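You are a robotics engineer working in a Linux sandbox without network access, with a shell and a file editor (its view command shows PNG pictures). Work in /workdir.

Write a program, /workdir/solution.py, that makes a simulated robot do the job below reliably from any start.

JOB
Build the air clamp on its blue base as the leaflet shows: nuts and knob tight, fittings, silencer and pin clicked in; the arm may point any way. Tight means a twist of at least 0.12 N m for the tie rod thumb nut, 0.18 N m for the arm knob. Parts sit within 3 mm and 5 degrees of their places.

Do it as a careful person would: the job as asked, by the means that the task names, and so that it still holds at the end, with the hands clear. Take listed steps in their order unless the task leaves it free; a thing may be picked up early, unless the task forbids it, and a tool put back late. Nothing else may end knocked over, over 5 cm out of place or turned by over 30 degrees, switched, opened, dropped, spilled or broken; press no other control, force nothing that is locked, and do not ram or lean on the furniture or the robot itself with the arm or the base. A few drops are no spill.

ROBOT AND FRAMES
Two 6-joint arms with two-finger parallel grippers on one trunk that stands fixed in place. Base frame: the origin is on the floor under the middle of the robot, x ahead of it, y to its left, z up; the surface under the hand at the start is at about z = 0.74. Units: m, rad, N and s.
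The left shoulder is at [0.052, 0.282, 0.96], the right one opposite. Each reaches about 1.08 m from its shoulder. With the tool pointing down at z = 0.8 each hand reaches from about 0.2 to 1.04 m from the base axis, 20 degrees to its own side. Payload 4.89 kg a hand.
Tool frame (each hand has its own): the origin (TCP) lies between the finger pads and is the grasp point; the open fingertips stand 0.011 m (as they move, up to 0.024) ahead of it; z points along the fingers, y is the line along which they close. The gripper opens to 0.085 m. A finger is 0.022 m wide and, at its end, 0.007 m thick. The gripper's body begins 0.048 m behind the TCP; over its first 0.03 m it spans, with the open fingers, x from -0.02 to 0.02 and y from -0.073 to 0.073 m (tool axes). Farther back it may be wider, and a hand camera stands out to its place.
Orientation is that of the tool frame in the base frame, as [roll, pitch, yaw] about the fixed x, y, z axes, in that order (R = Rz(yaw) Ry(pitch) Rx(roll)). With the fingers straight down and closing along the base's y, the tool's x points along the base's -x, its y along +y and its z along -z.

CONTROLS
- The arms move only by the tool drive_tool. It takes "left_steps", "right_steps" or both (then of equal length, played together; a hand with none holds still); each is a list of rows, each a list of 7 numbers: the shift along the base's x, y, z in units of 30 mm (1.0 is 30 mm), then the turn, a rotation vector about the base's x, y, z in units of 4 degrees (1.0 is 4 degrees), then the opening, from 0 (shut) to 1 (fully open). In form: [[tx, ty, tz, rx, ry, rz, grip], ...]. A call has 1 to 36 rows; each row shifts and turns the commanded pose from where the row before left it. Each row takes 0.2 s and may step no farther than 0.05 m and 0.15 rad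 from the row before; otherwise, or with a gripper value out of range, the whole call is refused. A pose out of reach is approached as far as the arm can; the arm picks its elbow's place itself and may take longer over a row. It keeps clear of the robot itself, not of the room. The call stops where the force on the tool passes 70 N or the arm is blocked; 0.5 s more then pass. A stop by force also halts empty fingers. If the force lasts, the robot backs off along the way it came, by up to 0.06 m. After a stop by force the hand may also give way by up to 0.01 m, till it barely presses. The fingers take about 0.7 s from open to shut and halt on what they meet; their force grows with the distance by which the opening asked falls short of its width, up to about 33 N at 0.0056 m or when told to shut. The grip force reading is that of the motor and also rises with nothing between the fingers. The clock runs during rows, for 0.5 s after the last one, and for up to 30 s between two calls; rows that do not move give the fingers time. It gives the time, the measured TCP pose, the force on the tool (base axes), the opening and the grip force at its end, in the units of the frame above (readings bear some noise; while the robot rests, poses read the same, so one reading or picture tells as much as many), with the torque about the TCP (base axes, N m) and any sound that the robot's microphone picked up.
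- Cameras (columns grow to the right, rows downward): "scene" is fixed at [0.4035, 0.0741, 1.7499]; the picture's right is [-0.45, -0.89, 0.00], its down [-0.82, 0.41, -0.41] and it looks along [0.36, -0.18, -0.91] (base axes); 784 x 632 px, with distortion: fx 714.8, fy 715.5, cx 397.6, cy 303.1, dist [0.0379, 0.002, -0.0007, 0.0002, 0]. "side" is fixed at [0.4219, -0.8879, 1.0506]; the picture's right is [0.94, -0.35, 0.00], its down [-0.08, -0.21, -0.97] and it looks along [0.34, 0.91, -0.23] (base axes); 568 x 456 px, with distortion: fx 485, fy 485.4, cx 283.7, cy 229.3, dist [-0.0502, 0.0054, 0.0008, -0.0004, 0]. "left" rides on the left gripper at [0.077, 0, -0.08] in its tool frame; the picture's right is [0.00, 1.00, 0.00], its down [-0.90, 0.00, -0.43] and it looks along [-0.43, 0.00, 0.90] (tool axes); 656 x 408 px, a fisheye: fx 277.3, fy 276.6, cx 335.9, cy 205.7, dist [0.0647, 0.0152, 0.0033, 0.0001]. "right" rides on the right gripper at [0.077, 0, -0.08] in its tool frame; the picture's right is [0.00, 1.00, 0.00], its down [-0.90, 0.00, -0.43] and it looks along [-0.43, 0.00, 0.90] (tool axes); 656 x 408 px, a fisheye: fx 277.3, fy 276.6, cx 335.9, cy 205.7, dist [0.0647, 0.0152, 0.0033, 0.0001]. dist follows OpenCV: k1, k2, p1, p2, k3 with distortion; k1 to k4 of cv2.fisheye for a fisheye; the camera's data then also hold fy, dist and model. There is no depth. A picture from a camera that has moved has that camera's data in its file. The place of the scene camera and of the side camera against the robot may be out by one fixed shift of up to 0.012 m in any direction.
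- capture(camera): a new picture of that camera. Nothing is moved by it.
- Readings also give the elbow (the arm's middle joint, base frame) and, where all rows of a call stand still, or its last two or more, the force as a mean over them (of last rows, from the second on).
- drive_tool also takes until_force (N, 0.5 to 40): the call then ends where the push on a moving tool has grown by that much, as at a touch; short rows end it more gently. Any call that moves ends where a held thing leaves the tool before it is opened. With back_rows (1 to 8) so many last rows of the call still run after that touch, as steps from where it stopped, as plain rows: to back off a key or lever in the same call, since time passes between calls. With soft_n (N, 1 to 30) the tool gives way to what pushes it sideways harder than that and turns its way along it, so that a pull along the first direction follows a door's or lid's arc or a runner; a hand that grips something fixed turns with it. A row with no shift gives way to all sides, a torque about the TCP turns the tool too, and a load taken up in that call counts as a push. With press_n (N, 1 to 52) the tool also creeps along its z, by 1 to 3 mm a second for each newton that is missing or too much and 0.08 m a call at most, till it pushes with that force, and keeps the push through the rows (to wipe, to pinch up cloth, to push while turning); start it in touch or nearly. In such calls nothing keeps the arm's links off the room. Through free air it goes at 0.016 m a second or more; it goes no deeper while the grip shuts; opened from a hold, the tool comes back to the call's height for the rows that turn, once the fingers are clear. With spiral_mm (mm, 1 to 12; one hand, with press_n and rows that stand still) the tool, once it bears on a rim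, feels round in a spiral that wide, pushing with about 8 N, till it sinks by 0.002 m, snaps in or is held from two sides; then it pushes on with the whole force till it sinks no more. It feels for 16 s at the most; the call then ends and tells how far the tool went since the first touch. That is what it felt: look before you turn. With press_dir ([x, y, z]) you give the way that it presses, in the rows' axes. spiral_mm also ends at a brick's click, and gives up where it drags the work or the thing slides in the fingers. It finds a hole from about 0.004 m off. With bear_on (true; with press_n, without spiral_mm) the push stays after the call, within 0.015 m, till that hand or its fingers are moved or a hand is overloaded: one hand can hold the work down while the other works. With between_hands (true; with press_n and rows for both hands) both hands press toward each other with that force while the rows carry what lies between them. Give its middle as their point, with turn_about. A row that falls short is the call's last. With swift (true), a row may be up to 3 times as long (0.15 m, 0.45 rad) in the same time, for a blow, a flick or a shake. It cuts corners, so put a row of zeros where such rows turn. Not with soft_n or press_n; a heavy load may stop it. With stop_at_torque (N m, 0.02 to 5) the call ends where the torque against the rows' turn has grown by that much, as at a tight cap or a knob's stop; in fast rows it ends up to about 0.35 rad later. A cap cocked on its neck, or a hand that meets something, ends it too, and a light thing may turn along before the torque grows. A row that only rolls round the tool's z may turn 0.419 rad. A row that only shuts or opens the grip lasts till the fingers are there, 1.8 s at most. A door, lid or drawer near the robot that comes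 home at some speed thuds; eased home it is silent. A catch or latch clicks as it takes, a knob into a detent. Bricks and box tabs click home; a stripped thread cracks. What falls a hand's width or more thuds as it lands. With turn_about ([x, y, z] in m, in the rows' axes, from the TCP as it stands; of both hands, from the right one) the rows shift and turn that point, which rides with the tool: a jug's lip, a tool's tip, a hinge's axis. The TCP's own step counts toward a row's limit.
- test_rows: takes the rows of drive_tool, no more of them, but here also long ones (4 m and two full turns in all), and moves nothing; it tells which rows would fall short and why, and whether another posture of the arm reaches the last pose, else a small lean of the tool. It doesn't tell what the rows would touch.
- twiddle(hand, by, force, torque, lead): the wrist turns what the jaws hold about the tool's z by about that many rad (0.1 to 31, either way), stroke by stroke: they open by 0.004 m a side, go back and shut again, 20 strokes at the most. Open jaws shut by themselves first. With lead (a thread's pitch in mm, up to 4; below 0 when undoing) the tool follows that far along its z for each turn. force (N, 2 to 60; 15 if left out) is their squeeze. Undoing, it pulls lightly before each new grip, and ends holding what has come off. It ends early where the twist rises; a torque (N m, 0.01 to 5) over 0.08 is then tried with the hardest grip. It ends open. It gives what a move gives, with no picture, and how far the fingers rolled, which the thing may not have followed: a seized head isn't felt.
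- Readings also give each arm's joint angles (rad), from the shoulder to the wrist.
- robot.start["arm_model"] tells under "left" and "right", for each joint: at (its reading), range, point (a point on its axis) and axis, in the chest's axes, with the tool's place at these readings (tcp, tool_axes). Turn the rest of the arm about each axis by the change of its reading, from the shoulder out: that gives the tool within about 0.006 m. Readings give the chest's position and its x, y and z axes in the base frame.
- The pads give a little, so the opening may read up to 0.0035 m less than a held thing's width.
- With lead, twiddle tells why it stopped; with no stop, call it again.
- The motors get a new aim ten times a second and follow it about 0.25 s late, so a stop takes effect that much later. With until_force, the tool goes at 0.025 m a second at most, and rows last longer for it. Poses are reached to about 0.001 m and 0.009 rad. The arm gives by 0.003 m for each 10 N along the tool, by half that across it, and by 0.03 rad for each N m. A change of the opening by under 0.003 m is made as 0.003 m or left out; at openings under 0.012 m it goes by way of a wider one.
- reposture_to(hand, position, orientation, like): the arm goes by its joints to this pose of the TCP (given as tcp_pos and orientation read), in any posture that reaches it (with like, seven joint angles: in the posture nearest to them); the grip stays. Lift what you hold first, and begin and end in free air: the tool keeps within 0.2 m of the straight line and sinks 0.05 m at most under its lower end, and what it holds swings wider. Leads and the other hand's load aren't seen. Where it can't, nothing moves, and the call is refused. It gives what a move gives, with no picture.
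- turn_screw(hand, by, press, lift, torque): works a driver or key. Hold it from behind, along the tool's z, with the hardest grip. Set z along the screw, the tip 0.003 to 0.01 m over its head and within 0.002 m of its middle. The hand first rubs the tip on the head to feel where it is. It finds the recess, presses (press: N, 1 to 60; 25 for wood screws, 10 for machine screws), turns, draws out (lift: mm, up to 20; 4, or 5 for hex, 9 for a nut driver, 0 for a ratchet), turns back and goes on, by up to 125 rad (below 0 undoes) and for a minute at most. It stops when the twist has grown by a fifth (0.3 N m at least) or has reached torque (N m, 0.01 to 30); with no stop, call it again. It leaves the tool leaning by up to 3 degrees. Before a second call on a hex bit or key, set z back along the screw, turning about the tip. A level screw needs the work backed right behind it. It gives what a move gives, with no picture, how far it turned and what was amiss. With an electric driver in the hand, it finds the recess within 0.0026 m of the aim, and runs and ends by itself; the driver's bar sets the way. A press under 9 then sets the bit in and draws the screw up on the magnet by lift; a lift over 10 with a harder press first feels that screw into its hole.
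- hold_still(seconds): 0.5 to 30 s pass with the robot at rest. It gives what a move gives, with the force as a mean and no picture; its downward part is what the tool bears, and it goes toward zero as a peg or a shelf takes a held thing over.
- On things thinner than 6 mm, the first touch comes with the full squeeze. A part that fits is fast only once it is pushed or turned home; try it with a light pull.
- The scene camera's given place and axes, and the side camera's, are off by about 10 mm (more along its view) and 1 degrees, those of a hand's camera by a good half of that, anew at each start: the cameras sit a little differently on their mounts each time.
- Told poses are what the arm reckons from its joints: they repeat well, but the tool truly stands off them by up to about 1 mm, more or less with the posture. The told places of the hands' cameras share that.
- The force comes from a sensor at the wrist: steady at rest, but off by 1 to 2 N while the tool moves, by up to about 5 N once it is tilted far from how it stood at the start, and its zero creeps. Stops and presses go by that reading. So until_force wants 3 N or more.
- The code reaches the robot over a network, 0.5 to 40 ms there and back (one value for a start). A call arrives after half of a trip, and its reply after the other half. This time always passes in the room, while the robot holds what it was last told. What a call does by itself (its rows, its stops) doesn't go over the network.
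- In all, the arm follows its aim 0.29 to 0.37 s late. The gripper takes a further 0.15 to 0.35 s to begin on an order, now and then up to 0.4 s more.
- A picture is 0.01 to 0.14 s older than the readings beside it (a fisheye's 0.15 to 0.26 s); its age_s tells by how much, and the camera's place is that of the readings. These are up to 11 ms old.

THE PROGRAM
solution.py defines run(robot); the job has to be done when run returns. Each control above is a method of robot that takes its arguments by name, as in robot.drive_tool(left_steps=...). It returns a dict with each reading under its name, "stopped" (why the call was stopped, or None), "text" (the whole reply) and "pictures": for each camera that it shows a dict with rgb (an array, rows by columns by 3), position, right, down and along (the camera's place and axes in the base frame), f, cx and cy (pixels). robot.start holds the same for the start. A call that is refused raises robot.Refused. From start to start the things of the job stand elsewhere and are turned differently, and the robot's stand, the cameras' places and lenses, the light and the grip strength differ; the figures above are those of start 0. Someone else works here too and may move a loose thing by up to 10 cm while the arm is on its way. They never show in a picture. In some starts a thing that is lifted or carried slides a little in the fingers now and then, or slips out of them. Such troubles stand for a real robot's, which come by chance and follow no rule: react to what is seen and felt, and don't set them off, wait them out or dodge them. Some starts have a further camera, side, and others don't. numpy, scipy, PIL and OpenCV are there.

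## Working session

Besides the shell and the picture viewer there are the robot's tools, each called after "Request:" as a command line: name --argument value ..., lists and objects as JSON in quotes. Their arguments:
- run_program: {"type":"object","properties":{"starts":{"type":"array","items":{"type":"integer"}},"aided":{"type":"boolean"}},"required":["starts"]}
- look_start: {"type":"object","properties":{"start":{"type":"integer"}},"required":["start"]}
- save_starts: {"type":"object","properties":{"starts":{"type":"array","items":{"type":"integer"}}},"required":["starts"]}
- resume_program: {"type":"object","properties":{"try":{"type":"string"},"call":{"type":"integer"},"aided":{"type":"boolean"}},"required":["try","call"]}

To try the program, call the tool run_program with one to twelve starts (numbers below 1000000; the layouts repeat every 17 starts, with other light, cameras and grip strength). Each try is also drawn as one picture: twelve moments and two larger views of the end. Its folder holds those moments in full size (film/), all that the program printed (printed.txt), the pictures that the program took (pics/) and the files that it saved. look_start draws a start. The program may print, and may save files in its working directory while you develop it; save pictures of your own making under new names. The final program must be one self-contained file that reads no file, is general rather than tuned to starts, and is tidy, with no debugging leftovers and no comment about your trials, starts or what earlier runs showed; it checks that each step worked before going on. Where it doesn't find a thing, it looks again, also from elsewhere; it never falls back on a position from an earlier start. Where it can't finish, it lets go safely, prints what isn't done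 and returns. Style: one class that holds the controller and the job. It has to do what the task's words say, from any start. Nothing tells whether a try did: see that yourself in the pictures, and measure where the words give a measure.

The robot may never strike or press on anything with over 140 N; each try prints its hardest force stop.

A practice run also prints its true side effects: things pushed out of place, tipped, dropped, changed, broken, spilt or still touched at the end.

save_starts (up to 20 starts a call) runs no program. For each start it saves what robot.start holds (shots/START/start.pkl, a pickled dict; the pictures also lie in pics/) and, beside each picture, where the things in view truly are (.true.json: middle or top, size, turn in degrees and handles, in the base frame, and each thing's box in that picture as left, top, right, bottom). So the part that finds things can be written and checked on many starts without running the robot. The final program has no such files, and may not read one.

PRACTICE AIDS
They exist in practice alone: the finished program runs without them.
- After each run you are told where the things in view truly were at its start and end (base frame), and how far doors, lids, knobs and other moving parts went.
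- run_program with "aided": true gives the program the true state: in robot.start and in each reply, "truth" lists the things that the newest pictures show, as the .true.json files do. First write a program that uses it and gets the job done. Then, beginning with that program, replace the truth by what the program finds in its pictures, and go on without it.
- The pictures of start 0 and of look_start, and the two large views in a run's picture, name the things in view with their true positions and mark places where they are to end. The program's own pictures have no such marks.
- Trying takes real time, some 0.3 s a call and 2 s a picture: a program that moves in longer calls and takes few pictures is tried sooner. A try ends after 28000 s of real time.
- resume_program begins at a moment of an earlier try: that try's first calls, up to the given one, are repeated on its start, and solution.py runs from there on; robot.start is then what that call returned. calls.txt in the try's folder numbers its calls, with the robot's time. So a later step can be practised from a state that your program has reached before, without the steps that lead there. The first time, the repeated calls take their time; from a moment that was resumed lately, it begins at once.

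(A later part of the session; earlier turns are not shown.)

Request:
run_program --starts '[114,115,116,118,119,120,121,122,123,124,125,126]' --aided false

```text
start 114: the program ran to its end; ended at 1504 s after 689 calls; force stops 0; side effects: none; picture: runs/051_start114/film.png
truly, at the start (base frame, m): cylinder gasket middle [0.819, 0.196, 0.755], turned -92.0 degrees; cylinder gasket middle [0.906, 0.196, 0.755], turned -90.0 degrees; buffer ring middle [0.856, -0.262, 0.744], turned -110.0 degrees; buffer ring middle [0.655, -0.129, 0.744], turned -124.0 degrees; cylinder barrel middle [0.948, 0.061, 0.765], turned 14.0 degrees; piston rod middle [0.664, 0.05, 0.8], turned -68.0 degrees; piston ring middle [0.778, 0.329, 0.744], turned -19.0 degrees; cylinder head middle [0.824, 0.051, 0.749], turned 72.0 degrees; rod bush middle [0.63, -0.183, 0.752], turned 81.0 degrees; rod wiper middle [0.818, -0.402, 0.744], turned -121.0 degrees; clamp arm middle [0.708, -0.212, 0.747], turned -23.0 degrees; tie rod thumb nut middle [0.73, -0.095, 0.751], turned -100.0 degrees; tie rod thumb nut middle [0.727, 0.076, 0.751], turned -3.0 degrees; tie rod thumb nut middle [0.89, -0.381, 0.751], turned -68.0 degrees; tie rod thumb nut middle [0.952, -0.148, 0.751], turned -102.0 degrees; arm knob middle [0.643, -0.338, 0.749], turned 156.0 degrees
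truly, at the end (base frame, m): cylinder gasket middle [0.864, -0.111, 0.767], turned -91.0 degrees; cylinder gasket middle [0.864, -0.111, 0.82], turned -91.0 degrees; buffer ring middle [0.864, -0.111, 0.8], turned -92.0 degrees; buffer ring middle [0.864, -0.111, 0.77], turned -65.0 degrees; cylinder barrel middle [0.864, -0.111, 0.794], turned -91.0 degrees; piston rod middle [0.864, -0.11, 0.834], turned -89.0 degrees; piston ring middle [0.864, -0.111, 0.792], turned -54.0 degrees; cylinder head middle [0.864, -0.11, 0.831], turned 89.0 degrees; rod bush middle [0.864, -0.11, 0.836], turned 78.0 degrees; rod wiper middle [0.864, -0.11, 0.852], turned -93.0 degrees; clamp arm middle [0.861, -0.081, 0.875], turned 97.0 degrees; tie rod thumb nut middle [0.845, -0.146, 0.851], turned -98.0 degrees; tie rod thumb nut middle [0.883, -0.146, 0.851], turned -84.0 degrees; tie rod thumb nut middle [0.883, -0.074, 0.851], turned -58.0 degrees; tie rod thumb nut middle [0.845, -0.074, 0.851], turned 33.0 degrees; arm knob middle [0.864, -0.11, 0.891], turned 50.0 degrees
Trying again, as the barrel is not where it was.
Trying again, as the head slipped out of the fingers.
The air clamp is built.

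start 115: the program ran to its end; ended at 1826 s after 803 calls; force stops 0; side effects: none; picture: runs/051_start115/film.png
truly, at the start (base frame, m): cylinder gasket middle [0.825, 0.345, 0.755], turned -89.0 degrees; cylinder gasket middle [0.903, 0.344, 0.755], turned -98.0 degrees; buffer ring middle [0.971, 0.082, 0.744], turned -105.0 degrees; buffer ring middle [0.808, 0.47, 0.744], turned -161.0 degrees; cylinder barrel middle [0.897, 0.193, 0.765], turned 167.0 degrees; piston rod middle [0.801, -0.143, 0.8], turned -130.0 degrees; piston ring middle [0.758, 0.223, 0.744], turned 112.0 degrees; cylinder head middle [0.656, 0.317, 0.749], turned 46.0 degrees; rod bush middle [0.659, -0.278, 0.752], turned -54.0 degrees; rod wiper middle [0.851, -0.277, 0.744], turned -27.0 degrees; clamp arm middle [0.651, 0.0, 0.747], turned -10.0 degrees; tie rod thumb nut middle [0.95, 0.131, 0.751], turned -173.0 degrees; tie rod thumb nut middle [0.67, -0.19, 0.751], turned -2.0 degrees; tie rod thumb nut middle [0.909, -0.066, 0.751], turned 161.0 degrees; tie rod thumb nut middle [0.898, -0.183, 0.751], turned 115.0 degrees; arm knob middle [0.864, -0.119, 0.749], turned -63.0 degrees
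truly, at the end (base frame, m): cylinder gasket middle [0.863, 0.039, 0.82], turned -90.0 degrees; cylinder gasket middle [0.863, 0.04, 0.767], turned 89.0 degrees; buffer ring middle [0.863, 0.039, 0.8], turned -75.0 degrees; buffer ring middle [0.863, 0.039, 0.77], turned 124.0 degrees; cylinder barrel middle [0.863, 0.039, 0.794], turned 89.0 degrees; piston rod middle [0.863, 0.039, 0.834], turned -109.0 degrees; piston ring middle [0.863, 0.039, 0.792], turned 113.0 degrees; cylinder head middle [0.862, 0.039, 0.831], turned -91.0 degrees; rod bush middle [0.863, 0.039, 0.836], turned -35.0 degrees; rod wiper middle [0.863, 0.039, 0.852], turned -23.0 degrees; clamp arm middle [0.856, 0.01, 0.875], turned -103.0 degrees; tie rod thumb nut middle [0.882, 0.075, 0.851], turned -146.0 degrees; tie rod thumb nut middle [0.843, 0.003, 0.851], turned -7.0 degrees; tie rod thumb nut middle [0.881, 0.003, 0.851], turned 141.0 degrees; tie rod thumb nut middle [0.844, 0.075, 0.851], turned -15.0 degrees; arm knob middle [0.863, 0.038, 0.891], turned 179.0 degrees
Trying again, as the nut slipped out of the fingers.
The air clamp is built.

start 116: the program ran to its end; ended at 1423 s after 665 calls; force stops 0; side effects: none; picture: runs/051_start116/film.png
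truly, at the start (base frame, m): cylinder gasket middle [0.817, 0.24, 0.755], turned -93.0 degrees; cylinder gasket middle [0.903, 0.245, 0.755], turned -90.0 degrees; buffer ring middle [0.722, -0.064, 0.744], turned 167.0 degrees; buffer ring middle [0.929, 0.134, 0.744], turned 60.0 degrees; cylinder barrel middle [0.965, -0.072, 0.765], turned 94.0 degrees; piston rod middle [0.669, 0.063, 0.8], turned -124.0 degrees; piston ring middle [0.717, 0.235, 0.744], turned -3.0 degrees; cylinder head middle [0.825, 0.086, 0.749], turned 88.0 degrees; rod bush middle [0.755, -0.115, 0.752], turned -85.0 degrees; rod wiper middle [0.837, -0.167, 0.744], turned -43.0 degrees; clamp arm middle [0.667, -0.37, 0.747], turned -37.0 degrees; tie rod thumb nut middle [0.727, 0.031, 0.751], turned -119.0 degrees; tie rod thumb nut middle [0.754, -0.02, 0.751], turned 81.0 degrees; tie rod thumb nut middle [0.815, -0.344, 0.751], turned -78.0 degrees; tie rod thumb nut middle [0.664, -0.23, 0.751], turned -56.0 degrees; arm knob middle [0.78, -0.266, 0.749], turned 48.0 degrees
truly, at the end (base frame, m): cylinder gasket middle [0.863, -0.06, 0.82], turned -90.0 degrees; cylinder gasket middle [0.864, -0.06, 0.767], turned -90.0 degrees; buffer ring middle [0.864, -0.061, 0.77], turned -130.0 degrees; buffer ring middle [0.864, -0.061, 0.8], turned 5.0 degrees; cylinder barrel middle [0.864, -0.061, 0.794], turned -90.0 degrees; piston rod middle [0.864, -0.06, 0.834], turned -177.0 degrees; piston ring middle [0.864, -0.061, 0.792], turned -70.0 degrees; cylinder head middle [0.864, -0.061, 0.831], turned 90.0 degrees; rod bush middle [0.864, -0.06, 0.836], turned -80.0 degrees; rod wiper middle [0.864, -0.06, 0.852], turned -52.0 degrees; clamp arm middle [0.86, -0.031, 0.874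], turned 99.0 degrees; tie rod thumb nut middle [0.845, -0.024, 0.851], turned 160.0 degrees; tie rod thumb nut middle [0.883, -0.024, 0.851], turned 79.0 degrees; tie rod thumb nut middle [0.845, -0.096, 0.851], turned -61.0 degrees; tie rod thumb nut middle [0.883, -0.096, 0.851], turned -104.0 degrees; arm knob middle [0.864, -0.059, 0.891], turned -72.0 degrees
The air clamp is built.

start 118: the program ran to its end; ended at 1460 s after 682 calls; force stops 0; side effects: none; picture: runs/051_start118/film.png
truly, at the start (base frame, m): cylinder gasket middle [0.815, 0.201, 0.755], turned -89.0 degrees; cylinder gasket middle [0.903, 0.195, 0.755], turned -90.0 degrees; buffer ring middle [0.625, 0.072, 0.744], turned -47.0 degrees; buffer ring middle [0.773, 0.11, 0.744], turned -84.0 degrees; cylinder barrel middle [0.727, 0.006, 0.765], turned 91.0 degrees; piston rod middle [0.639, -0.03, 0.8], turned 77.0 degrees; piston ring middle [0.755, 0.281, 0.744], turned -92.0 degrees; cylinder head middle [0.866, 0.057, 0.749], turned -120.0 degrees; rod bush middle [0.986, -0.048, 0.752], turned -53.0 degrees; rod wiper middle [0.72, -0.237, 0.744], turned 101.0 degrees; clamp arm middle [0.66, -0.298, 0.747], turned -67.0 degrees; tie rod thumb nut middle [0.808, -0.28, 0.751], turned 47.0 degrees; tie rod thumb nut middle [0.863, -0.308, 0.751], turned 141.0 degrees; tie rod thumb nut middle [0.719, -0.545, 0.751], turned 62.0 degrees; tie rod thumb nut middle [0.882, -0.469, 0.751], turned 102.0 degrees; arm knob middle [0.738, -0.173, 0.749], turned 52.0 degrees
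truly, at the end (base frame, m): cylinder gasket middle [0.864, -0.111, 0.767], turned -90.0 degrees; cylinder gasket middle [0.864, -0.11, 0.82], turned -90.0 degrees; buffer ring middle [0.864, -0.111, 0.77], turned -18.0 degrees; buffer ring middle [0.864, -0.111, 0.8], turned -159.0 degrees; cylinder barrel middle [0.864, -0.111, 0.794], turned 90.0 degrees; piston rod middle [0.864, -0.111, 0.834], turned 1.0 degrees; piston ring middle [0.864, -0.111, 0.792], turned 174.0 degrees; cylinder head middle [0.865, -0.111, 0.831], turned -90.0 degrees; rod bush middle [0.864, -0.11, 0.836], turned -11.0 degrees; rod wiper middle [0.864, -0.11, 0.852], turned 119.0 degrees; clamp arm middle [0.861, -0.081, 0.875], turned 97.0 degrees; tie rod thumb nut middle [0.845, -0.146, 0.851], turned 62.0 degrees; tie rod thumb nut middle [0.883, -0.146, 0.851], turned 92.0 degrees; tie rod thumb nut middle [0.845, -0.074, 0.851], turned 23.0 degrees; tie rod thumb nut middle [0.883, -0.074, 0.851], turned 127.0 degrees; arm knob middle [0.864, -0.11, 0.891], turned -79.0 degrees
The air clamp is built.

start 119: the program ran to its end; ended at 1456 s after 667 calls; force stops 0; side effects: none; picture: runs/051_start119/film.png
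truly, at the start (base frame, m): cylinder gasket middle [0.825, 0.246, 0.755], turned -92.0 degrees; cylinder gasket middle [0.903, 0.245, 0.755], turned -90.0 degrees; buffer ring middle [0.736, 0.09, 0.744], turned -37.0 degrees; buffer ring middle [0.63, 0.153, 0.744], turned 147.0 degrees; cylinder barrel middle [0.958, 0.075, 0.765], turned 2.0 degrees; piston rod middle [0.707, 0.226, 0.8], turned -149.0 degrees; piston ring middle [0.706, 0.35, 0.744], turned -165.0 degrees; cylinder head middle [0.853, 0.108, 0.749], turned -98.0 degrees; rod bush middle [0.664, -0.24, 0.752], turned 20.0 degrees; rod wiper middle [0.987, -0.031, 0.744], turned -34.0 degrees; clamp arm middle [0.797, -0.212, 0.747], turned -179.0 degrees; tie rod thumb nut middle [0.931, -0.275, 0.751], turned 171.0 degrees; tie rod thumb nut middle [0.63, -0.3, 0.751], turned 36.0 degrees; tie rod thumb nut middle [0.886, -0.211, 0.751], turned 114.0 degrees; tie rod thumb nut middle [0.663, -0.033, 0.751], turned 170.0 degrees; arm knob middle [0.804, -0.464, 0.749], turned 21.0 degrees
truly, at the end (base frame, m): cylinder gasket middle [0.864, -0.06, 0.82], turned -90.0 degrees; cylinder gasket middle [0.864, -0.061, 0.767], turned -90.0 degrees; buffer ring middle [0.864, -0.061, 0.77], turned 13.0 degrees; buffer ring middle [0.864, -0.061, 0.8], turned 129.0 degrees; cylinder barrel middle [0.864, -0.061, 0.794], turned -90.0 degrees; piston rod middle [0.864, -0.061, 0.834], turned -179.0 degrees; piston ring middle [0.864, -0.061, 0.792], turned 166.0 degrees; cylinder head middle [0.864, -0.061, 0.831], turned -90.0 degrees; rod bush middle [0.864, -0.06, 0.836], turned 34.0 degrees; rod wiper middle [0.864, -0.06, 0.852], turned -81.0 degrees; clamp arm middle [0.86, -0.032,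 0.875], turned 97.0 degrees; tie rod thumb nut middle [0.845, -0.097, 0.851], turned -177.0 degrees; tie rod thumb nut middle [0.883, -0.097, 0.851], turned -13.0 degrees; tie rod thumb nut middle [0.883, -0.025, 0.851], turned 124.0 degrees; tie rod thumb nut middle [0.845, -0.025, 0.851], turned 104.0 degrees; arm knob middle [0.864, -0.06, 0.891], turned -79.0 degrees
Trying again, as the piston ring is not where it was.
The air clamp is built.

start 120: the program ran to its end; ended at 1439 s after 673 calls; force stops 0; side effects: none; picture: runs/051_start120/film.png
truly, at the start (base frame, m): cylinder gasket middle [0.815, 0.345, 0.755], turned -90.0 degrees; cylinder gasket middle [0.903, 0.345, 0.755], turned -90.0 degrees; buffer ring middle [0.744, 0.342, 0.744], turned 173.0 degrees; buffer ring middle [0.642, 0.314, 0.744], turned 91.0 degrees; cylinder barrel middle [0.973, 0.146, 0.765], turned -90.0 degrees; piston rod middle [0.71, 0.235, 0.8], turned 62.0 degrees; piston ring middle [0.96, 0.258, 0.744], turned 150.0 degrees; cylinder head middle [0.823, 0.221, 0.749], turned 53.0 degrees; rod bush middle [0.93, -0.118, 0.752], turned 53.0 degrees; rod wiper middle [0.798, -0.091, 0.744], turned 89.0 degrees; clamp arm middle [0.682, 0.107, 0.747], turned 24.0 degrees; tie rod thumb nut middle [0.748, -0.063, 0.751], turned 18.0 degrees; tie rod thumb nut middle [0.668, -0.357, 0.751], turned -120.0 degrees; tie rod thumb nut middle [0.912, -0.2, 0.751], turned -14.0 degrees; tie rod thumb nut middle [0.706, -0.057, 0.751], turned 63.0 degrees; arm knob middle [0.655, -0.07, 0.749], turned -26.0 degrees
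truly, at the end (base frame, m): cylinder gasket middle [0.863, 0.04, 0.767], turned 91.0 degrees; cylinder gasket middle [0.863, 0.04, 0.82], turned -89.0 degrees; buffer ring middle [0.863, 0.041, 0.8], turned 91.0 degrees; buffer ring middle [0.862, 0.041, 0.77], turned -3.0 degrees; cylinder barrel middle [0.863, 0.041, 0.794], turned -89.0 degrees; piston rod middle [0.863, 0.041, 0.834], turned -20.0 degrees; piston ring middle [0.863, 0.041, 0.792], turned 63.0 degrees; cylinder head middle [0.863, 0.04, 0.831], turned -89.0 degrees; rod bush middle [0.863, 0.04, 0.836], turned 77.0 degrees; rod wiper middle [0.863, 0.04, 0.852], turned 102.0 degrees; clamp arm middle [0.856, 0.012, 0.875], turned -104.0 degrees; tie rod thumb nut middle [0.882, 0.005, 0.851], turned -2.0 degrees; tie rod thumb nut middle [0.842, 0.076, 0.851], turned -133.0 degrees; tie rod thumb nut middle [0.88, 0.077, 0.851], turned -8.0 degrees; tie rod thumb nut middle [0.844, 0.004, 0.851], turned 106.0 degrees; arm knob middle [0.863, 0.04, 0.891], turned -141.0 degrees
The air clamp is built.

start 121: the program ran to its end; ended at 1405 s after 659 calls; force stops 0; side effects: none; picture: runs/051_start121/film.png
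truly, at the start (base frame, m): cylinder gasket middle [0.813, 0.197, 0.755], turned -97.0 degrees; cylinder gasket middle [0.906, 0.19, 0.755], turned -94.0 degrees; buffer ring middle [0.715, 0.246, 0.744], turned 103.0 degrees; buffer ring middle [0.736, 0.159, 0.744], turned 39.0 degrees; cylinder barrel middle [1.034, 0.213, 0.765], turned 141.0 degrees; piston rod middle [0.831, -0.005, 0.8], turned 101.0 degrees; piston ring middle [0.686, 0.022, 0.744], turned 178.0 degrees; cylinder head middle [0.65, 0.104, 0.749], turned -174.0 degrees; rod bush middle [0.691, -0.164, 0.752], turned 17.0 degrees; rod wiper middle [0.913, -0.246, 0.744], turned -149.0 degrees; clamp arm middle [0.752, -0.236, 0.747], turned -36.0 degrees; tie rod thumb nut middle [0.836, 0.111, 0.751], turned -7.0 degrees; tie rod thumb nut middle [0.657, -0.205, 0.751], turned -96.0 degrees; tie rod thumb nut middle [0.641, -0.477, 0.751], turned -160.0 degrees; tie rod thumb nut middle [0.907, -0.415, 0.751], turned -85.0 degrees; arm knob middle [0.643, -0.304, 0.749], turned 163.0 degrees
truly, at the end (base frame, m): cylinder gasket middle [0.865, -0.11, 0.767], turned -90.0 degrees; cylinder gasket middle [0.864, -0.11, 0.82], turned -90.0 degrees; buffer ring middle [0.864, -0.111, 0.8], turned 59.0 degrees; buffer ring middle [0.864, -0.11, 0.77], turned 84.0 degrees; cylinder barrel middle [0.864, -0.111, 0.794], turned 90.0 degrees; piston rod middle [0.864, -0.111, 0.834], turned 90.0 degrees; piston ring middle [0.864, -0.111, 0.792], turned 148.0 degrees; cylinder head middle [0.864, -0.11, 0.831], turned -90.0 degrees; rod bush middle [0.864, -0.11, 0.836], turned 11.0 degrees; rod wiper middle [0.864, -0.11, 0.852], turned -139.0 degrees; clamp arm middle [0.861, -0.081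, 0.875], turned 96.0 degrees; tie rod thumb nut middle [0.845, -0.074, 0.851], turned -72.0 degrees; tie rod thumb nut middle [0.883, -0.074, 0.851], turned -88.0 degrees; tie rod thumb nut middle [0.845, -0.146, 0.851], turned -135.0 degrees; tie rod thumb nut middle [0.883, -0.146, 0.851], turned -114.0 degrees; arm knob middle [0.864, -0.11, 0.891], turned 52.0 degrees
Trying again, as the head is not where it was.
The air clamp is built.

start 122: the program ran to its end; ended at 1411 s after 659 calls; force stops 0; side effects: none; picture: runs/051_start122/film.png
truly, at the start (base frame, m): cylinder gasket middle [0.815, 0.345, 0.755], turned -90.0 degrees; cylinder gasket middle [0.902, 0.34, 0.755], turned -92.0 degrees; buffer ring middle [0.69, 0.363, 0.744], turned -178.0 degrees; buffer ring middle [0.979, 0.41, 0.744], turned -80.0 degrees; cylinder barrel middle [0.943, 0.207, 0.765], turned -169.0 degrees; piston rod middle [0.698, -0.062, 0.8], turned 105.0 degrees; piston ring middle [0.674, 0.25, 0.744], turned 157.0 degrees; cylinder head middle [0.695, 0.137, 0.749], turned -85.0 degrees; rod bush middle [0.843, -0.12, 0.752], turned -52.0 degrees; rod wiper middle [0.657, -0.22, 0.744], turned -26.0 degrees; clamp arm middle [0.891, -0.266, 0.747], turned -147.0 degrees; tie rod thumb nut middle [0.627, -0.045, 0.751], turned -135.0 degrees; tie rod thumb nut middle [0.741, -0.358, 0.751], turned -100.0 degrees; tie rod thumb nut middle [0.703, 0.032, 0.751], turned -167.0 degrees; tie rod thumb nut middle [1.06, -0.235, 0.751], turned -107.0 degrees; arm knob middle [0.665, -0.283, 0.749], turned 58.0 degrees
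truly, at the end (base frame, m): cylinder gasket middle [0.865, 0.039, 0.82], turned -90.0 degrees; cylinder gasket middle [0.864, 0.04, 0.767], turned 90.0 degrees; buffer ring middle [0.864, 0.039, 0.77], turned 101.0 degrees; buffer ring middle [0.865, 0.039, 0.8], turned -134.0 degrees; cylinder barrel middle [0.865, 0.039, 0.794], turned 90.0 degrees; piston rod middle [0.865, 0.039, 0.834], turned 71.0 degrees; piston ring middle [0.865, 0.039, 0.792], turned 91.0 degrees; cylinder head middle [0.864, 0.039, 0.831], turned -90.0 degrees; rod bush middle [0.865, 0.039, 0.836], turned -34.0 degrees; rod wiper middle [0.865, 0.038, 0.852], turned 1.0 degrees; clamp arm middle [0.858, 0.01, 0.875], turned -104.0 degrees; tie rod thumb nut middle [0.845, 0.003, 0.851], turned -97.0 degrees; tie rod thumb nut middle [0.883, 0.075, 0.851], turned -89.0 degrees; tie rod thumb nut middle [0.883, 0.003, 0.851], turned 155.0 degrees; tie rod thumb nut middle [0.845, 0.075, 0.851], turned -116.0 degrees; arm knob middle [0.865, 0.038, 0.891], turned -42.0 degrees
The air clamp is built.

start 123: the program ran to its end; ended at 1393 s after 670 calls; force stops 0; side effects: none; picture: runs/051_start123/film.png
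truly, at the start (base frame, m): cylinder gasket middle [0.815, 0.245, 0.755], turned -90.0 degrees; cylinder gasket middle [0.899, 0.24, 0.755], turned -89.0 degrees; buffer ring middle [0.616, -0.037, 0.744], turned -145.0 degrees; buffer ring middle [0.722, 0.078, 0.744], turned 156.0 degrees; cylinder barrel middle [0.965, 0.118, 0.765], turned 55.0 degrees; piston rod middle [0.648, 0.09, 0.8], turned 145.0 degrees; piston ring middle [0.794, 0.094, 0.744], turned -28.0 degrees; cylinder head middle [0.902, -0.213, 0.749], turned 117.0 degrees; rod bush middle [0.646, -0.152, 0.752], turned -82.0 degrees; rod wiper middle [0.801, -0.276, 0.744], turned -6.0 degrees; clamp arm middle [0.995, -0.095, 0.747], turned -115.0 degrees; tie rod thumb nut middle [0.622, -0.299, 0.751], turned -35.0 degrees; tie rod thumb nut middle [0.709, -0.085, 0.751], turned -121.0 degrees; tie rod thumb nut middle [0.84, -0.44, 0.751], turned -25.0 degrees; tie rod thumb nut middle [0.74, -0.049, 0.751], turned 168.0 degrees; arm knob middle [0.987, -0.249, 0.749], turned 145.0 degrees
truly, at the end (base frame, m): cylinder gasket middle [0.864, -0.061, 0.82], turned -90.0 degrees; cylinder gasket middle [0.864, -0.06, 0.767], turned -90.0 degrees; buffer ring middle [0.864, -0.061, 0.8], turned 151.0 degrees; buffer ring middle [0.864, -0.06, 0.77], turned -153.0 degrees; cylinder barrel middle [0.865, -0.06, 0.794], turned 90.0 degrees; piston rod middle [0.864, -0.061, 0.834], turned 89.0 degrees; piston ring middle [0.864, -0.061, 0.792], turned -86.0 degrees; cylinder head middle [0.864, -0.061, 0.831], turned 90.0 degrees; rod bush middle [0.864, -0.06, 0.836], turned -79.0 degrees; rod wiper middle [0.864, -0.06, 0.852], turned 41.0 degrees; clamp arm middle [0.862, -0.031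, 0.875], turned 95.0 degrees; tie rod thumb nut middle [0.845, -0.096, 0.851], turned -21.0 degrees; tie rod thumb nut middle [0.883, -0.096, 0.851], turned 172.0 degrees; tie rod thumb nut middle [0.883, -0.024, 0.851], turned 0.0 degrees; tie rod thumb nut middle [0.845, -0.024, 0.851], turned 104.0 degrees; arm knob middle [0.864, -0.06, 0.891], turned 14.0 degrees
The air clamp is built.

start 124: the program ran to its end; ended at 1603 s after 719 calls; force stops 0; side effects: none; picture: runs/051_start124/film.png
truly, at the start (base frame, m): cylinder gasket middle [0.815, 0.145, 0.755], turned -90.0 degrees; cylinder gasket middle [0.901, 0.143, 0.755], turned -90.0 degrees; buffer ring middle [0.637, 0.264, 0.744], turned -45.0 degrees; buffer ring middle [1.001, -0.083, 0.744], turned 1.0 degrees; cylinder barrel middle [1.043, 0.119, 0.765], turned -81.0 degrees; piston rod middle [0.704, 0.006, 0.8], turned -161.0 degrees; piston ring middle [0.847, 0.264, 0.744], turned 74.0 degrees; cylinder head middle [0.805, 0.014, 0.749], turned 82.0 degrees; rod bush middle [0.67, -0.575, 0.752], turned 142.0 degrees; rod wiper middle [0.675, -0.34, 0.744], turned 141.0 degrees; clamp arm middle [0.688, -0.207, 0.747], turned -122.0 degrees; tie rod thumb nut middle [0.662, -0.456, 0.751], turned -163.0 degrees; tie rod thumb nut middle [0.726, -0.297, 0.751], turned -19.0 degrees; tie rod thumb nut middle [1.01, -0.199, 0.751], turned 86.0 degrees; tie rod thumb nut middle [0.621, -0.424, 0.751], turned 20.0 degrees; arm knob middle [0.711, -0.078, 0.749], turned 96.0 degrees
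truly, at the end (base frame, m): cylinder gasket middle [0.863, -0.159, 0.767], turned -88.0 degrees; cylinder gasket middle [0.862, -0.158, 0.82], turned -88.0 degrees; buffer ring middle [0.862, -0.159, 0.77], turned -12.0 degrees; buffer ring middle [0.862, -0.158, 0.8], turned 30.0 degrees; cylinder barrel middle [0.862, -0.158, 0.794], turned -88.0 degrees; piston rod middle [0.862, -0.158, 0.834], turned 180.0 degrees; piston ring middle [0.862, -0.159, 0.792], turned 45.0 degrees; cylinder head middle [0.862, -0.158, 0.831], turned 91.0 degrees; rod bush middle [0.862, -0.158, 0.836], turned -168.0 degrees; rod wiper middle [0.862, -0.158, 0.852], turned 161.0 degrees; clamp arm middle [0.859, -0.129, 0.875], turned 96.0 degrees; tie rod thumb nut middle [0.88, -0.122, 0.851], turned -143.0 degrees; tie rod thumb nut middle [0.882, -0.194, 0.851], turned -68.0 degrees; tie rod thumb nut middle [0.842, -0.123, 0.851], turned 66.0 degrees; tie rod thumb nut middle [0.844, -0.195, 0.851], turned 48.0 degrees; arm knob middle [0.862, -0.157, 0.891], turned -31.0 degrees
Trying again, as the barrel slipped out of the fingers.
Trying again, as the nut slipped out of the fingers.
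The air clamp is built.

start 125: the program ran to its end; ended at 2400 s after 687 calls; force stops 0; side effects: none; picture: runs/051_start125/film.png
truly, at the start (base frame, m): cylinder gasket middle [0.818, 0.148, 0.755], turned -94.0 degrees; cylinder gasket middle [0.904, 0.143, 0.755], turned -88.0 degrees; buffer ring middle [0.875, -0.039, 0.744], turned 138.0 degrees; buffer ring middle [1.053, 0.207, 0.744], turned -170.0 degrees; cylinder barrel middle [0.761, -0.019, 0.765], turned 117.0 degrees; piston rod middle [0.804, -0.347, 0.8], turned 158.0 degrees; piston ring middle [0.831, 0.236, 0.744], turned 108.0 degrees; cylinder head middle [0.682, -0.192, 0.749], turned -117.0 degrees; rod bush middle [0.911, -0.381, 0.752], turned -118.0 degrees; rod wiper middle [0.618, -0.47, 0.744], turned 11.0 degrees; clamp arm middle [0.673, -0.306, 0.747], turned -96.0 degrees; tie rod thumb nut middle [1.028, -0.502, 0.751], turned 22.0 degrees; tie rod thumb nut middle [0.799, -0.51, 0.751], turned 22.0 degrees; tie rod thumb nut middle [0.803, -0.454, 0.751], turned 130.0 degrees; tie rod thumb nut middle [1.006, -0.441, 0.751], turned -10.0 degrees; arm knob middle [0.639, -0.419, 0.749], turned 45.0 degrees
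truly, at the end (base frame, m): cylinder gasket middle [0.863, -0.165, 0.767], turned -92.0 degrees; cylinder gasket middle [0.863, -0.165, 0.846], turned 88.0 degrees; buffer ring middle [0.863, -0.165, 0.77], turned -163.0 degrees; buffer ring middle [0.862, -0.165, 0.778], turned -56.0 degrees; cylinder barrel middle [0.836, -0.12, 0.81], turned -149.0 degrees; piston rod middle [0.828, -0.119, 0.827], turned 60.0 degrees; piston ring middle [0.816, -0.135, 0.79], turned -33.0 degrees; cylinder head middle [0.671, -0.151, 0.749], turned -90.0 degrees; rod bush middle [0.911, -0.381, 0.752], turned -118.0 degrees; rod wiper middle [0.618, -0.47, 0.744], turned 11.0 degrees; clamp arm middle [0.673, -0.306, 0.747], turned -96.0 degrees; tie rod thumb nut middle [1.028, -0.502, 0.751], turned 22.0 degrees; tie rod thumb nut middle [0.799, -0.51, 0.751], turned 22.0 degrees; tie rod thumb nut middle [0.803, -0.454, 0.751], turned 130.0 degrees; tie rod thumb nut middle [1.006, -0.441, 0.751], turned -10.0 degrees; arm knob middle [0.639, -0.419, 0.749], turned 45.0 degrees
Trying again, as the buffer ring is not in its seat.
Trying again, as the right hand was held up on its way.
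Trying again, as the gasket does not go in.
Trying again, as the gasket is not in its seat.
Trying again, as the gasket is not where it was.
Trying again, as the head does not go in.
Trying again, as the head does not go in.
Trying again, as the head does not go in.
Trying again, as the head does not go in.
Trying again, as the head does not go in.
Trying again, as the head does not go in.
Trying again, as the head does not go in.
Trying again, as the head does not go in.
Trying again, as the head does not go in.
Stopped, as the head does not go in. Not done: head, bush, wiper, nut, nut, nut, nut, arm, knob, silencer, fitting, fitting, pin

start 126: the program ran to its end; ended at 1596 s after 721 calls; force stops 0; side effects: none; picture: runs/051_start126/film.png
truly, at the start (base frame, m): cylinder gasket middle [0.813, 0.347, 0.755], turned -94.0 degrees; cylinder gasket middle [0.903, 0.349, 0.755], turned -91.0 degrees; buffer ring middle [0.818, 0.259, 0.744], turned -100.0 degrees; buffer ring middle [0.676, 0.354, 0.744], turned 121.0 degrees; cylinder barrel middle [0.987, 0.292, 0.765], turned -81.0 degrees; piston rod middle [0.89, 0.434, 0.8], turned 91.0 degrees; piston ring middle [0.777, 0.17, 0.744], turned 176.0 degrees; cylinder head middle [0.736, 0.079, 0.749], turned 77.0 degrees; rod bush middle [0.65, -0.295, 0.752], turned 9.0 degrees; rod wiper middle [0.658, 0.055, 0.744], turned 30.0 degrees; clamp arm middle [0.746, -0.05, 0.747], turned 87.0 degrees; tie rod thumb nut middle [0.929, 0.183, 0.751], turned -24.0 degrees; tie rod thumb nut middle [0.625, -0.142, 0.751], turned 103.0 degrees; tie rod thumb nut middle [0.935, -0.202, 0.751], turned 113.0 degrees; tie rod thumb nut middle [0.88, -0.152, 0.751], turned 33.0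 degrees; arm knob middle [0.866, -0.253, 0.749], turned 33.0 degrees
truly, at the end (base frame, m): cylinder gasket middle [0.864, 0.039, 0.767], turned 90.0 degrees; cylinder gasket middle [0.864, 0.039, 0.82], turned -90.0 degrees; buffer ring middle [0.864, 0.04, 0.77], turned -177.0 degrees; buffer ring middle [0.864, 0.039, 0.8], turned 124.0 degrees; cylinder barrel middle [0.864, 0.04, 0.794], turned -90.0 degrees; piston rod middle [0.864, 0.039, 0.834], turned 71.0 degrees; piston ring middle [0.865, 0.04, 0.792], turned -167.0 degrees; cylinder head middle [0.864, 0.04, 0.831], turned 90.0 degrees; rod bush middle [0.864, 0.039, 0.836], turned 46.0 degrees; rod wiper middle [0.864, 0.039, 0.852], turned 27.0 degrees; clamp arm middle [0.858, 0.011, 0.875], turned -103.0 degrees; tie rod thumb nut middle [0.882, 0.004, 0.851], turned -71.0 degrees; tie rod thumb nut middle [0.844, 0.004, 0.851], turned 146.0 degrees; tie rod thumb nut middle [0.883, 0.076, 0.851], turned 125.0 degrees; tie rod thumb nut middle [0.845, 0.076, 0.851], turned 1.0 degrees; arm knob middle [0.864, 0.039, 0.891], turned -63.0 degrees
Trying again, as the bush slipped out of the fingers.
Trying again, as the nut slipped out of the fingers.
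Trying again, as the arm is not where it was.
The air clamp is built.
```

View /workdir/runs/051_start125/film.png

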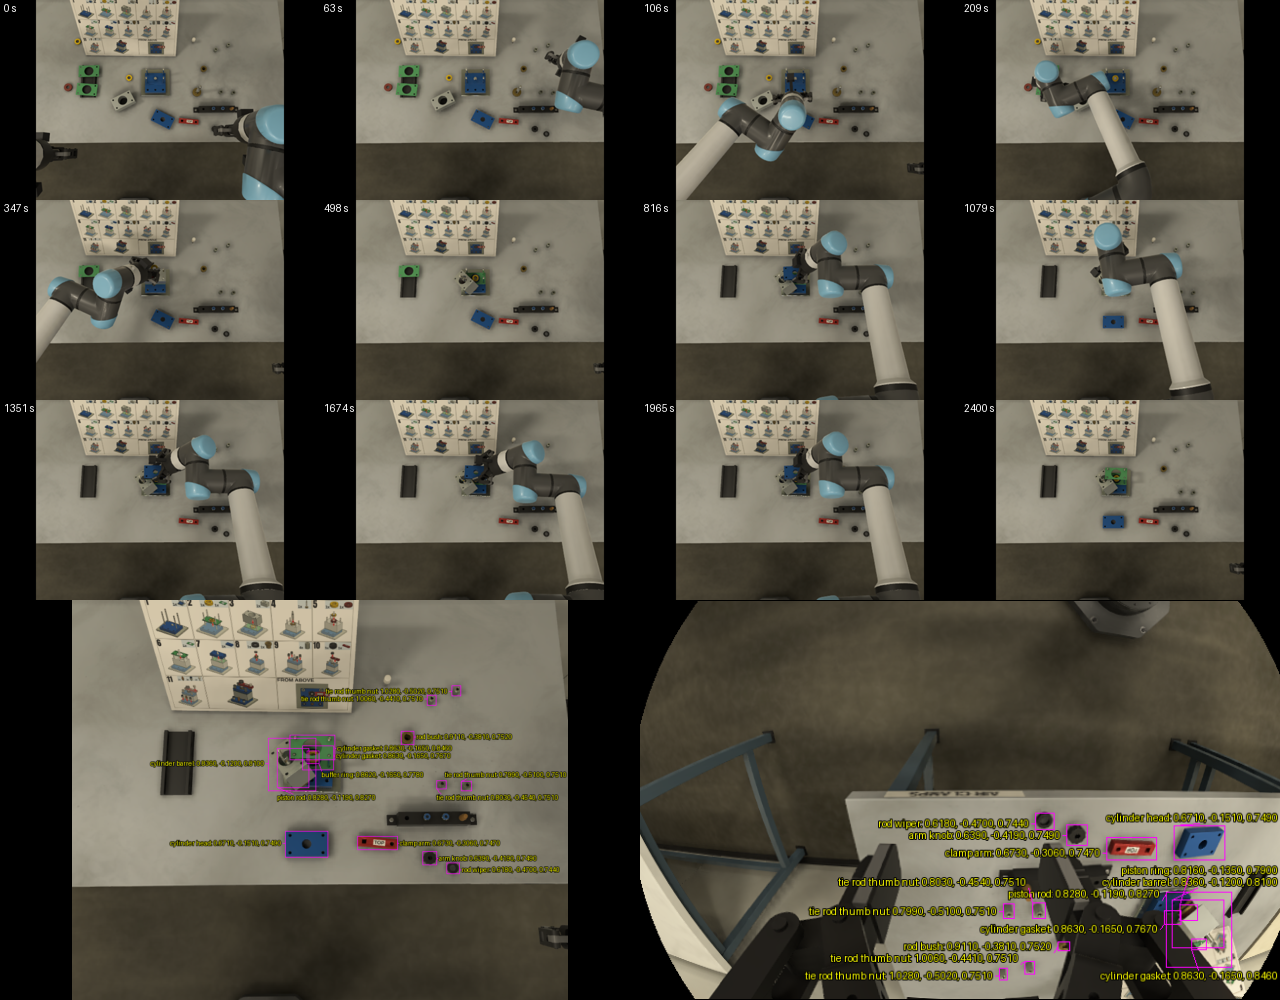

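```bash
cd /workdir; ls runs/051_start125; ls runs/051_start125/pics | head -150 | tr '\n' ' '; sed -n 60,175p runs/051_start125/calls.txt | tr '\n' ';'
```

```text
calls.txt
film
film.png
pics
printed.txt
solution.py
000_left.json 000_left.png 000_right.json 000_right.png 000_scene.json 000_scene.png 000_side.json 000_side.png 004_left.json 004_left.png 006_left.json 006_left.png 008_left.json 008_left.png 011_left.json 011_left.png 014_left.json 014_left.png 016_left.json 016_left.png 018_left.json 018_left.png 021_left.json 021_left.png 025_right.json 025_right.png 028_right.json 028_right.png 030_right.json 030_right.png 032_right.json 032_right.png 035_right.json 035_right.png 037_right.json 037_right.png 039_right.json 039_right.png 042_right.json 042_right.png 044_right.json 044_right.png 047_right.json 047_right.png 049_right.json 049_right.png 052_right.json 052_right.png 054_right.json 054_right.png 057_right.json 057_right.png 059_right.json 059_right.png 062_right.json 062_right.png 068_left.json 068_left.png 070_left.json 070_left.png 073_left.json 073_left.png 075_left.json 075_left.png 077_left.json 077_left.png 080_left.json 080_left.png 082_left.json 082_left.png 085_left.json 085_left.png 089_right.json 089_right.png 094_right.json 094_right.png 097_right.json 097_right.png 106_right.json 106_right.png 108_right.json 108_right.png 113_right.json 113_right.png 116_right.json 116_right.png 122_right.json 122_right.png 126_right.json 126_right.png 130_right.json 130_right.png 135_right.json 135_right.png 140_right.json 140_right.png 143_right.json 143_right.png 147_right.json 147_right.png 150_right.json 150_right.png 156_right.json 156_right.png 158_right.json 158_right.png 162_right.json 162_right.png 166_right.json 166_right.png 171_right.json 171_right.png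 175_left.json 175_left.png 179_left.json 179_left.png 183_left.json 183_left.png 192_left.json 192_left.png 195_right.json 195_right.png 198_right.json 198_right.png 200_right.json 200_right.png 204_right.json 204_right.png 206_right.json 206_right.png 209_right.json 209_right.png 212_right.json 212_right.png 215_right.json 215_right.png 217_right.json 217_right.png 220_right.json 220_right.png 227_right.json 227_right.png 229_right.json 229_right.png 231_right.json 231_right.png 234_right.json 234_right.png 238_right.json 238_right.png 60 118.0 s capture;61 120.3 s drive_tool;62 120.3 s capture;63 123.9 s drive_tool;64 123.9 s capture;65 127.2 s drive_tool;66 127.2 s capture;67 131.0 s drive_tool;68 131.0 s capture;69 166.3 s drive_tool;70 173.1 s drive_tool;71 173.1 s capture;72 174.7 s drive_tool;73 176.7 s drive_tool;74 178.4 s drive_tool;75 178.4 s capture;76 180.0 s drive_tool;77 185.5 s drive_tool;78 185.5 s capture;79 186.5 s drive_tool;80 191.3 s drive_tool;81 196.1 s drive_tool;82 197.2 s drive_tool;83 198.6 s drive_tool;84 200.3 s drive_tool;85 200.3 s capture;86 205.6 s drive_tool;87 205.6 s capture;88 207.0 s drive_tool;89 209.0 s drive_tool;90 211.2 s drive_tool;91 211.2 s capture;92 212.7 s drive_tool;93 219.0 s drive_tool;94 219.0 s capture;95 220.0 s drive_tool;96 222.9 s drive_tool;97 224.3 s drive_tool;98 225.8 s drive_tool;99 225.8 s capture;100 234.5 s drive_tool;101 235.9 s drive_tool;102 235.9 s capture;103 237.3 s drive_tool;104 239.4 s drive_tool;105 241.7 s drive_tool;106 241.7 s capture;107 243.3 s drive_tool;108 251.8 s drive_tool;109 253.9 s drive_tool;110 253.9 s capture;111 254.9 s drive_tool;112 259.8 s drive_tool;113 262.1 s drive_tool;114 263.5 s drive_tool;115 263.6 s capture;116 270.1 s drive_tool;117 270.1 s capture;118 271.6 s drive_tool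;119 273.7 s drive_tool;120 275.2 s drive_tool;121 275.2 s capture;122 276.7 s drive_tool;123 282.9 s drive_tool;124 282.9 s capture;125 283.9 s drive_tool;126 288.4 s drive_tool;127 290.0 s drive_tool;128 291.7 s drive_tool;129 291.7 s capture;130 297.7 s drive_tool;131 297.8 s capture;132 299.1 s drive_tool;133 301.2 s drive_tool;134 303.3 s drive_tool;135 303.3 s capture;136 304.9 s drive_tool;137 311.9 s drive_tool;138 311.9 s capture;139 312.9 s drive_tool;140 316.7 s drive_tool;141 318.2 s drive_tool;142 319.9 s drive_tool;143 319.9 s capture;144 326.0 s drive_tool;145 332.2 s drive_tool;146 332.2 s capture;147 333.7 s drive_tool;148 335.8 s drive_tool;149 337.5 s drive_tool;150 337.5 s capture;151 339.0 s drive_tool;152 346.6 s drive_tool;153 346.7 s capture;154 347.6 s drive_tool;155 350.1 s drive_tool;156 366.8 s drive_tool;157 367.8 s drive_tool;158 368.7 s drive_tool;159 370.2 s drive_tool;160 372.1 s drive_tool;161 372.1 s capture;162 379.6 s drive_tool;163 385.3 s drive_tool;164 385.3 s capture;165 389.1 s drive_tool;166 389.1 s capture;167 395.4 s drive_tool;168 395.5 s capture;169 397.1 s drive_tool;170 398.6 s drive_tool;171 402.3 s drive_tool;172 402.3 s capture;173 406.1 s drive_tool;174 406.1 s capture;175 412.5 s drive_tool;
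```

```bash
cd /workdir; cat > /tmp/m1.py <<'E'
import cv2,glob,sys,numpy as np,json
run=sys.argv[1]; a,b=int(sys.argv[2]),int(sys.argv[3]); cols=int(sys.argv[4]); sc=float(sys.argv[5])
ims=[]
for f in sorted(glob.glob(f'runs/{run}/pics/*.png')):
    n=int(f.split('/')[-1].split('_')[0])
    if a<=n<=b:
        im=cv2.imread(f)[::-1,::-1]; im=np.clip(im*1.3,0,255).astype(np.uint8)[20:330,130:530]; im=cv2.resize(im,None,fx=sc,fy=sc)
        cv2.putText(im,f.split('/')[-1][:-4],(4,16),0,.55,(0,255,255),2); ims.append(im)
while len(ims)%cols: ims.append(np.zeros_like(ims[0]))
cv2.imwrite('v/a.png',np.vstack([np.hstack(ims[i:i+cols]) for i in range(0,len(ims),cols)]))
E
python /tmp/m1.py 051_start125 126 212 5 0.95; cat runs/051_start125/pics/192_left.json | head -c 900; ls runs/051_start125/film
```

```text
{"position": [0.7811, -0.0762, 0.9466], "right": [0.7093, 0.7049, -0.0028], "down": [0.3184, -0.3169, 0.8935], "along": [0.6289, -0.6346, -0.4492], "f": 277.3, "cx": 335.9, "cy": 205.7, "fy": 276.6, "dist": [0.0647, 0.0152, 0.0033, 0.0001], "model": "fisheye", "age_s": 0.205}00_0s.png
01_63s.png
02_106s.png
03_209s.png
04_347s.png
05_498s.png
06_816s.png
07_1079s.png
08_1351s.png
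09_1674s.png
10_1965s.png
11_2400s.png
```

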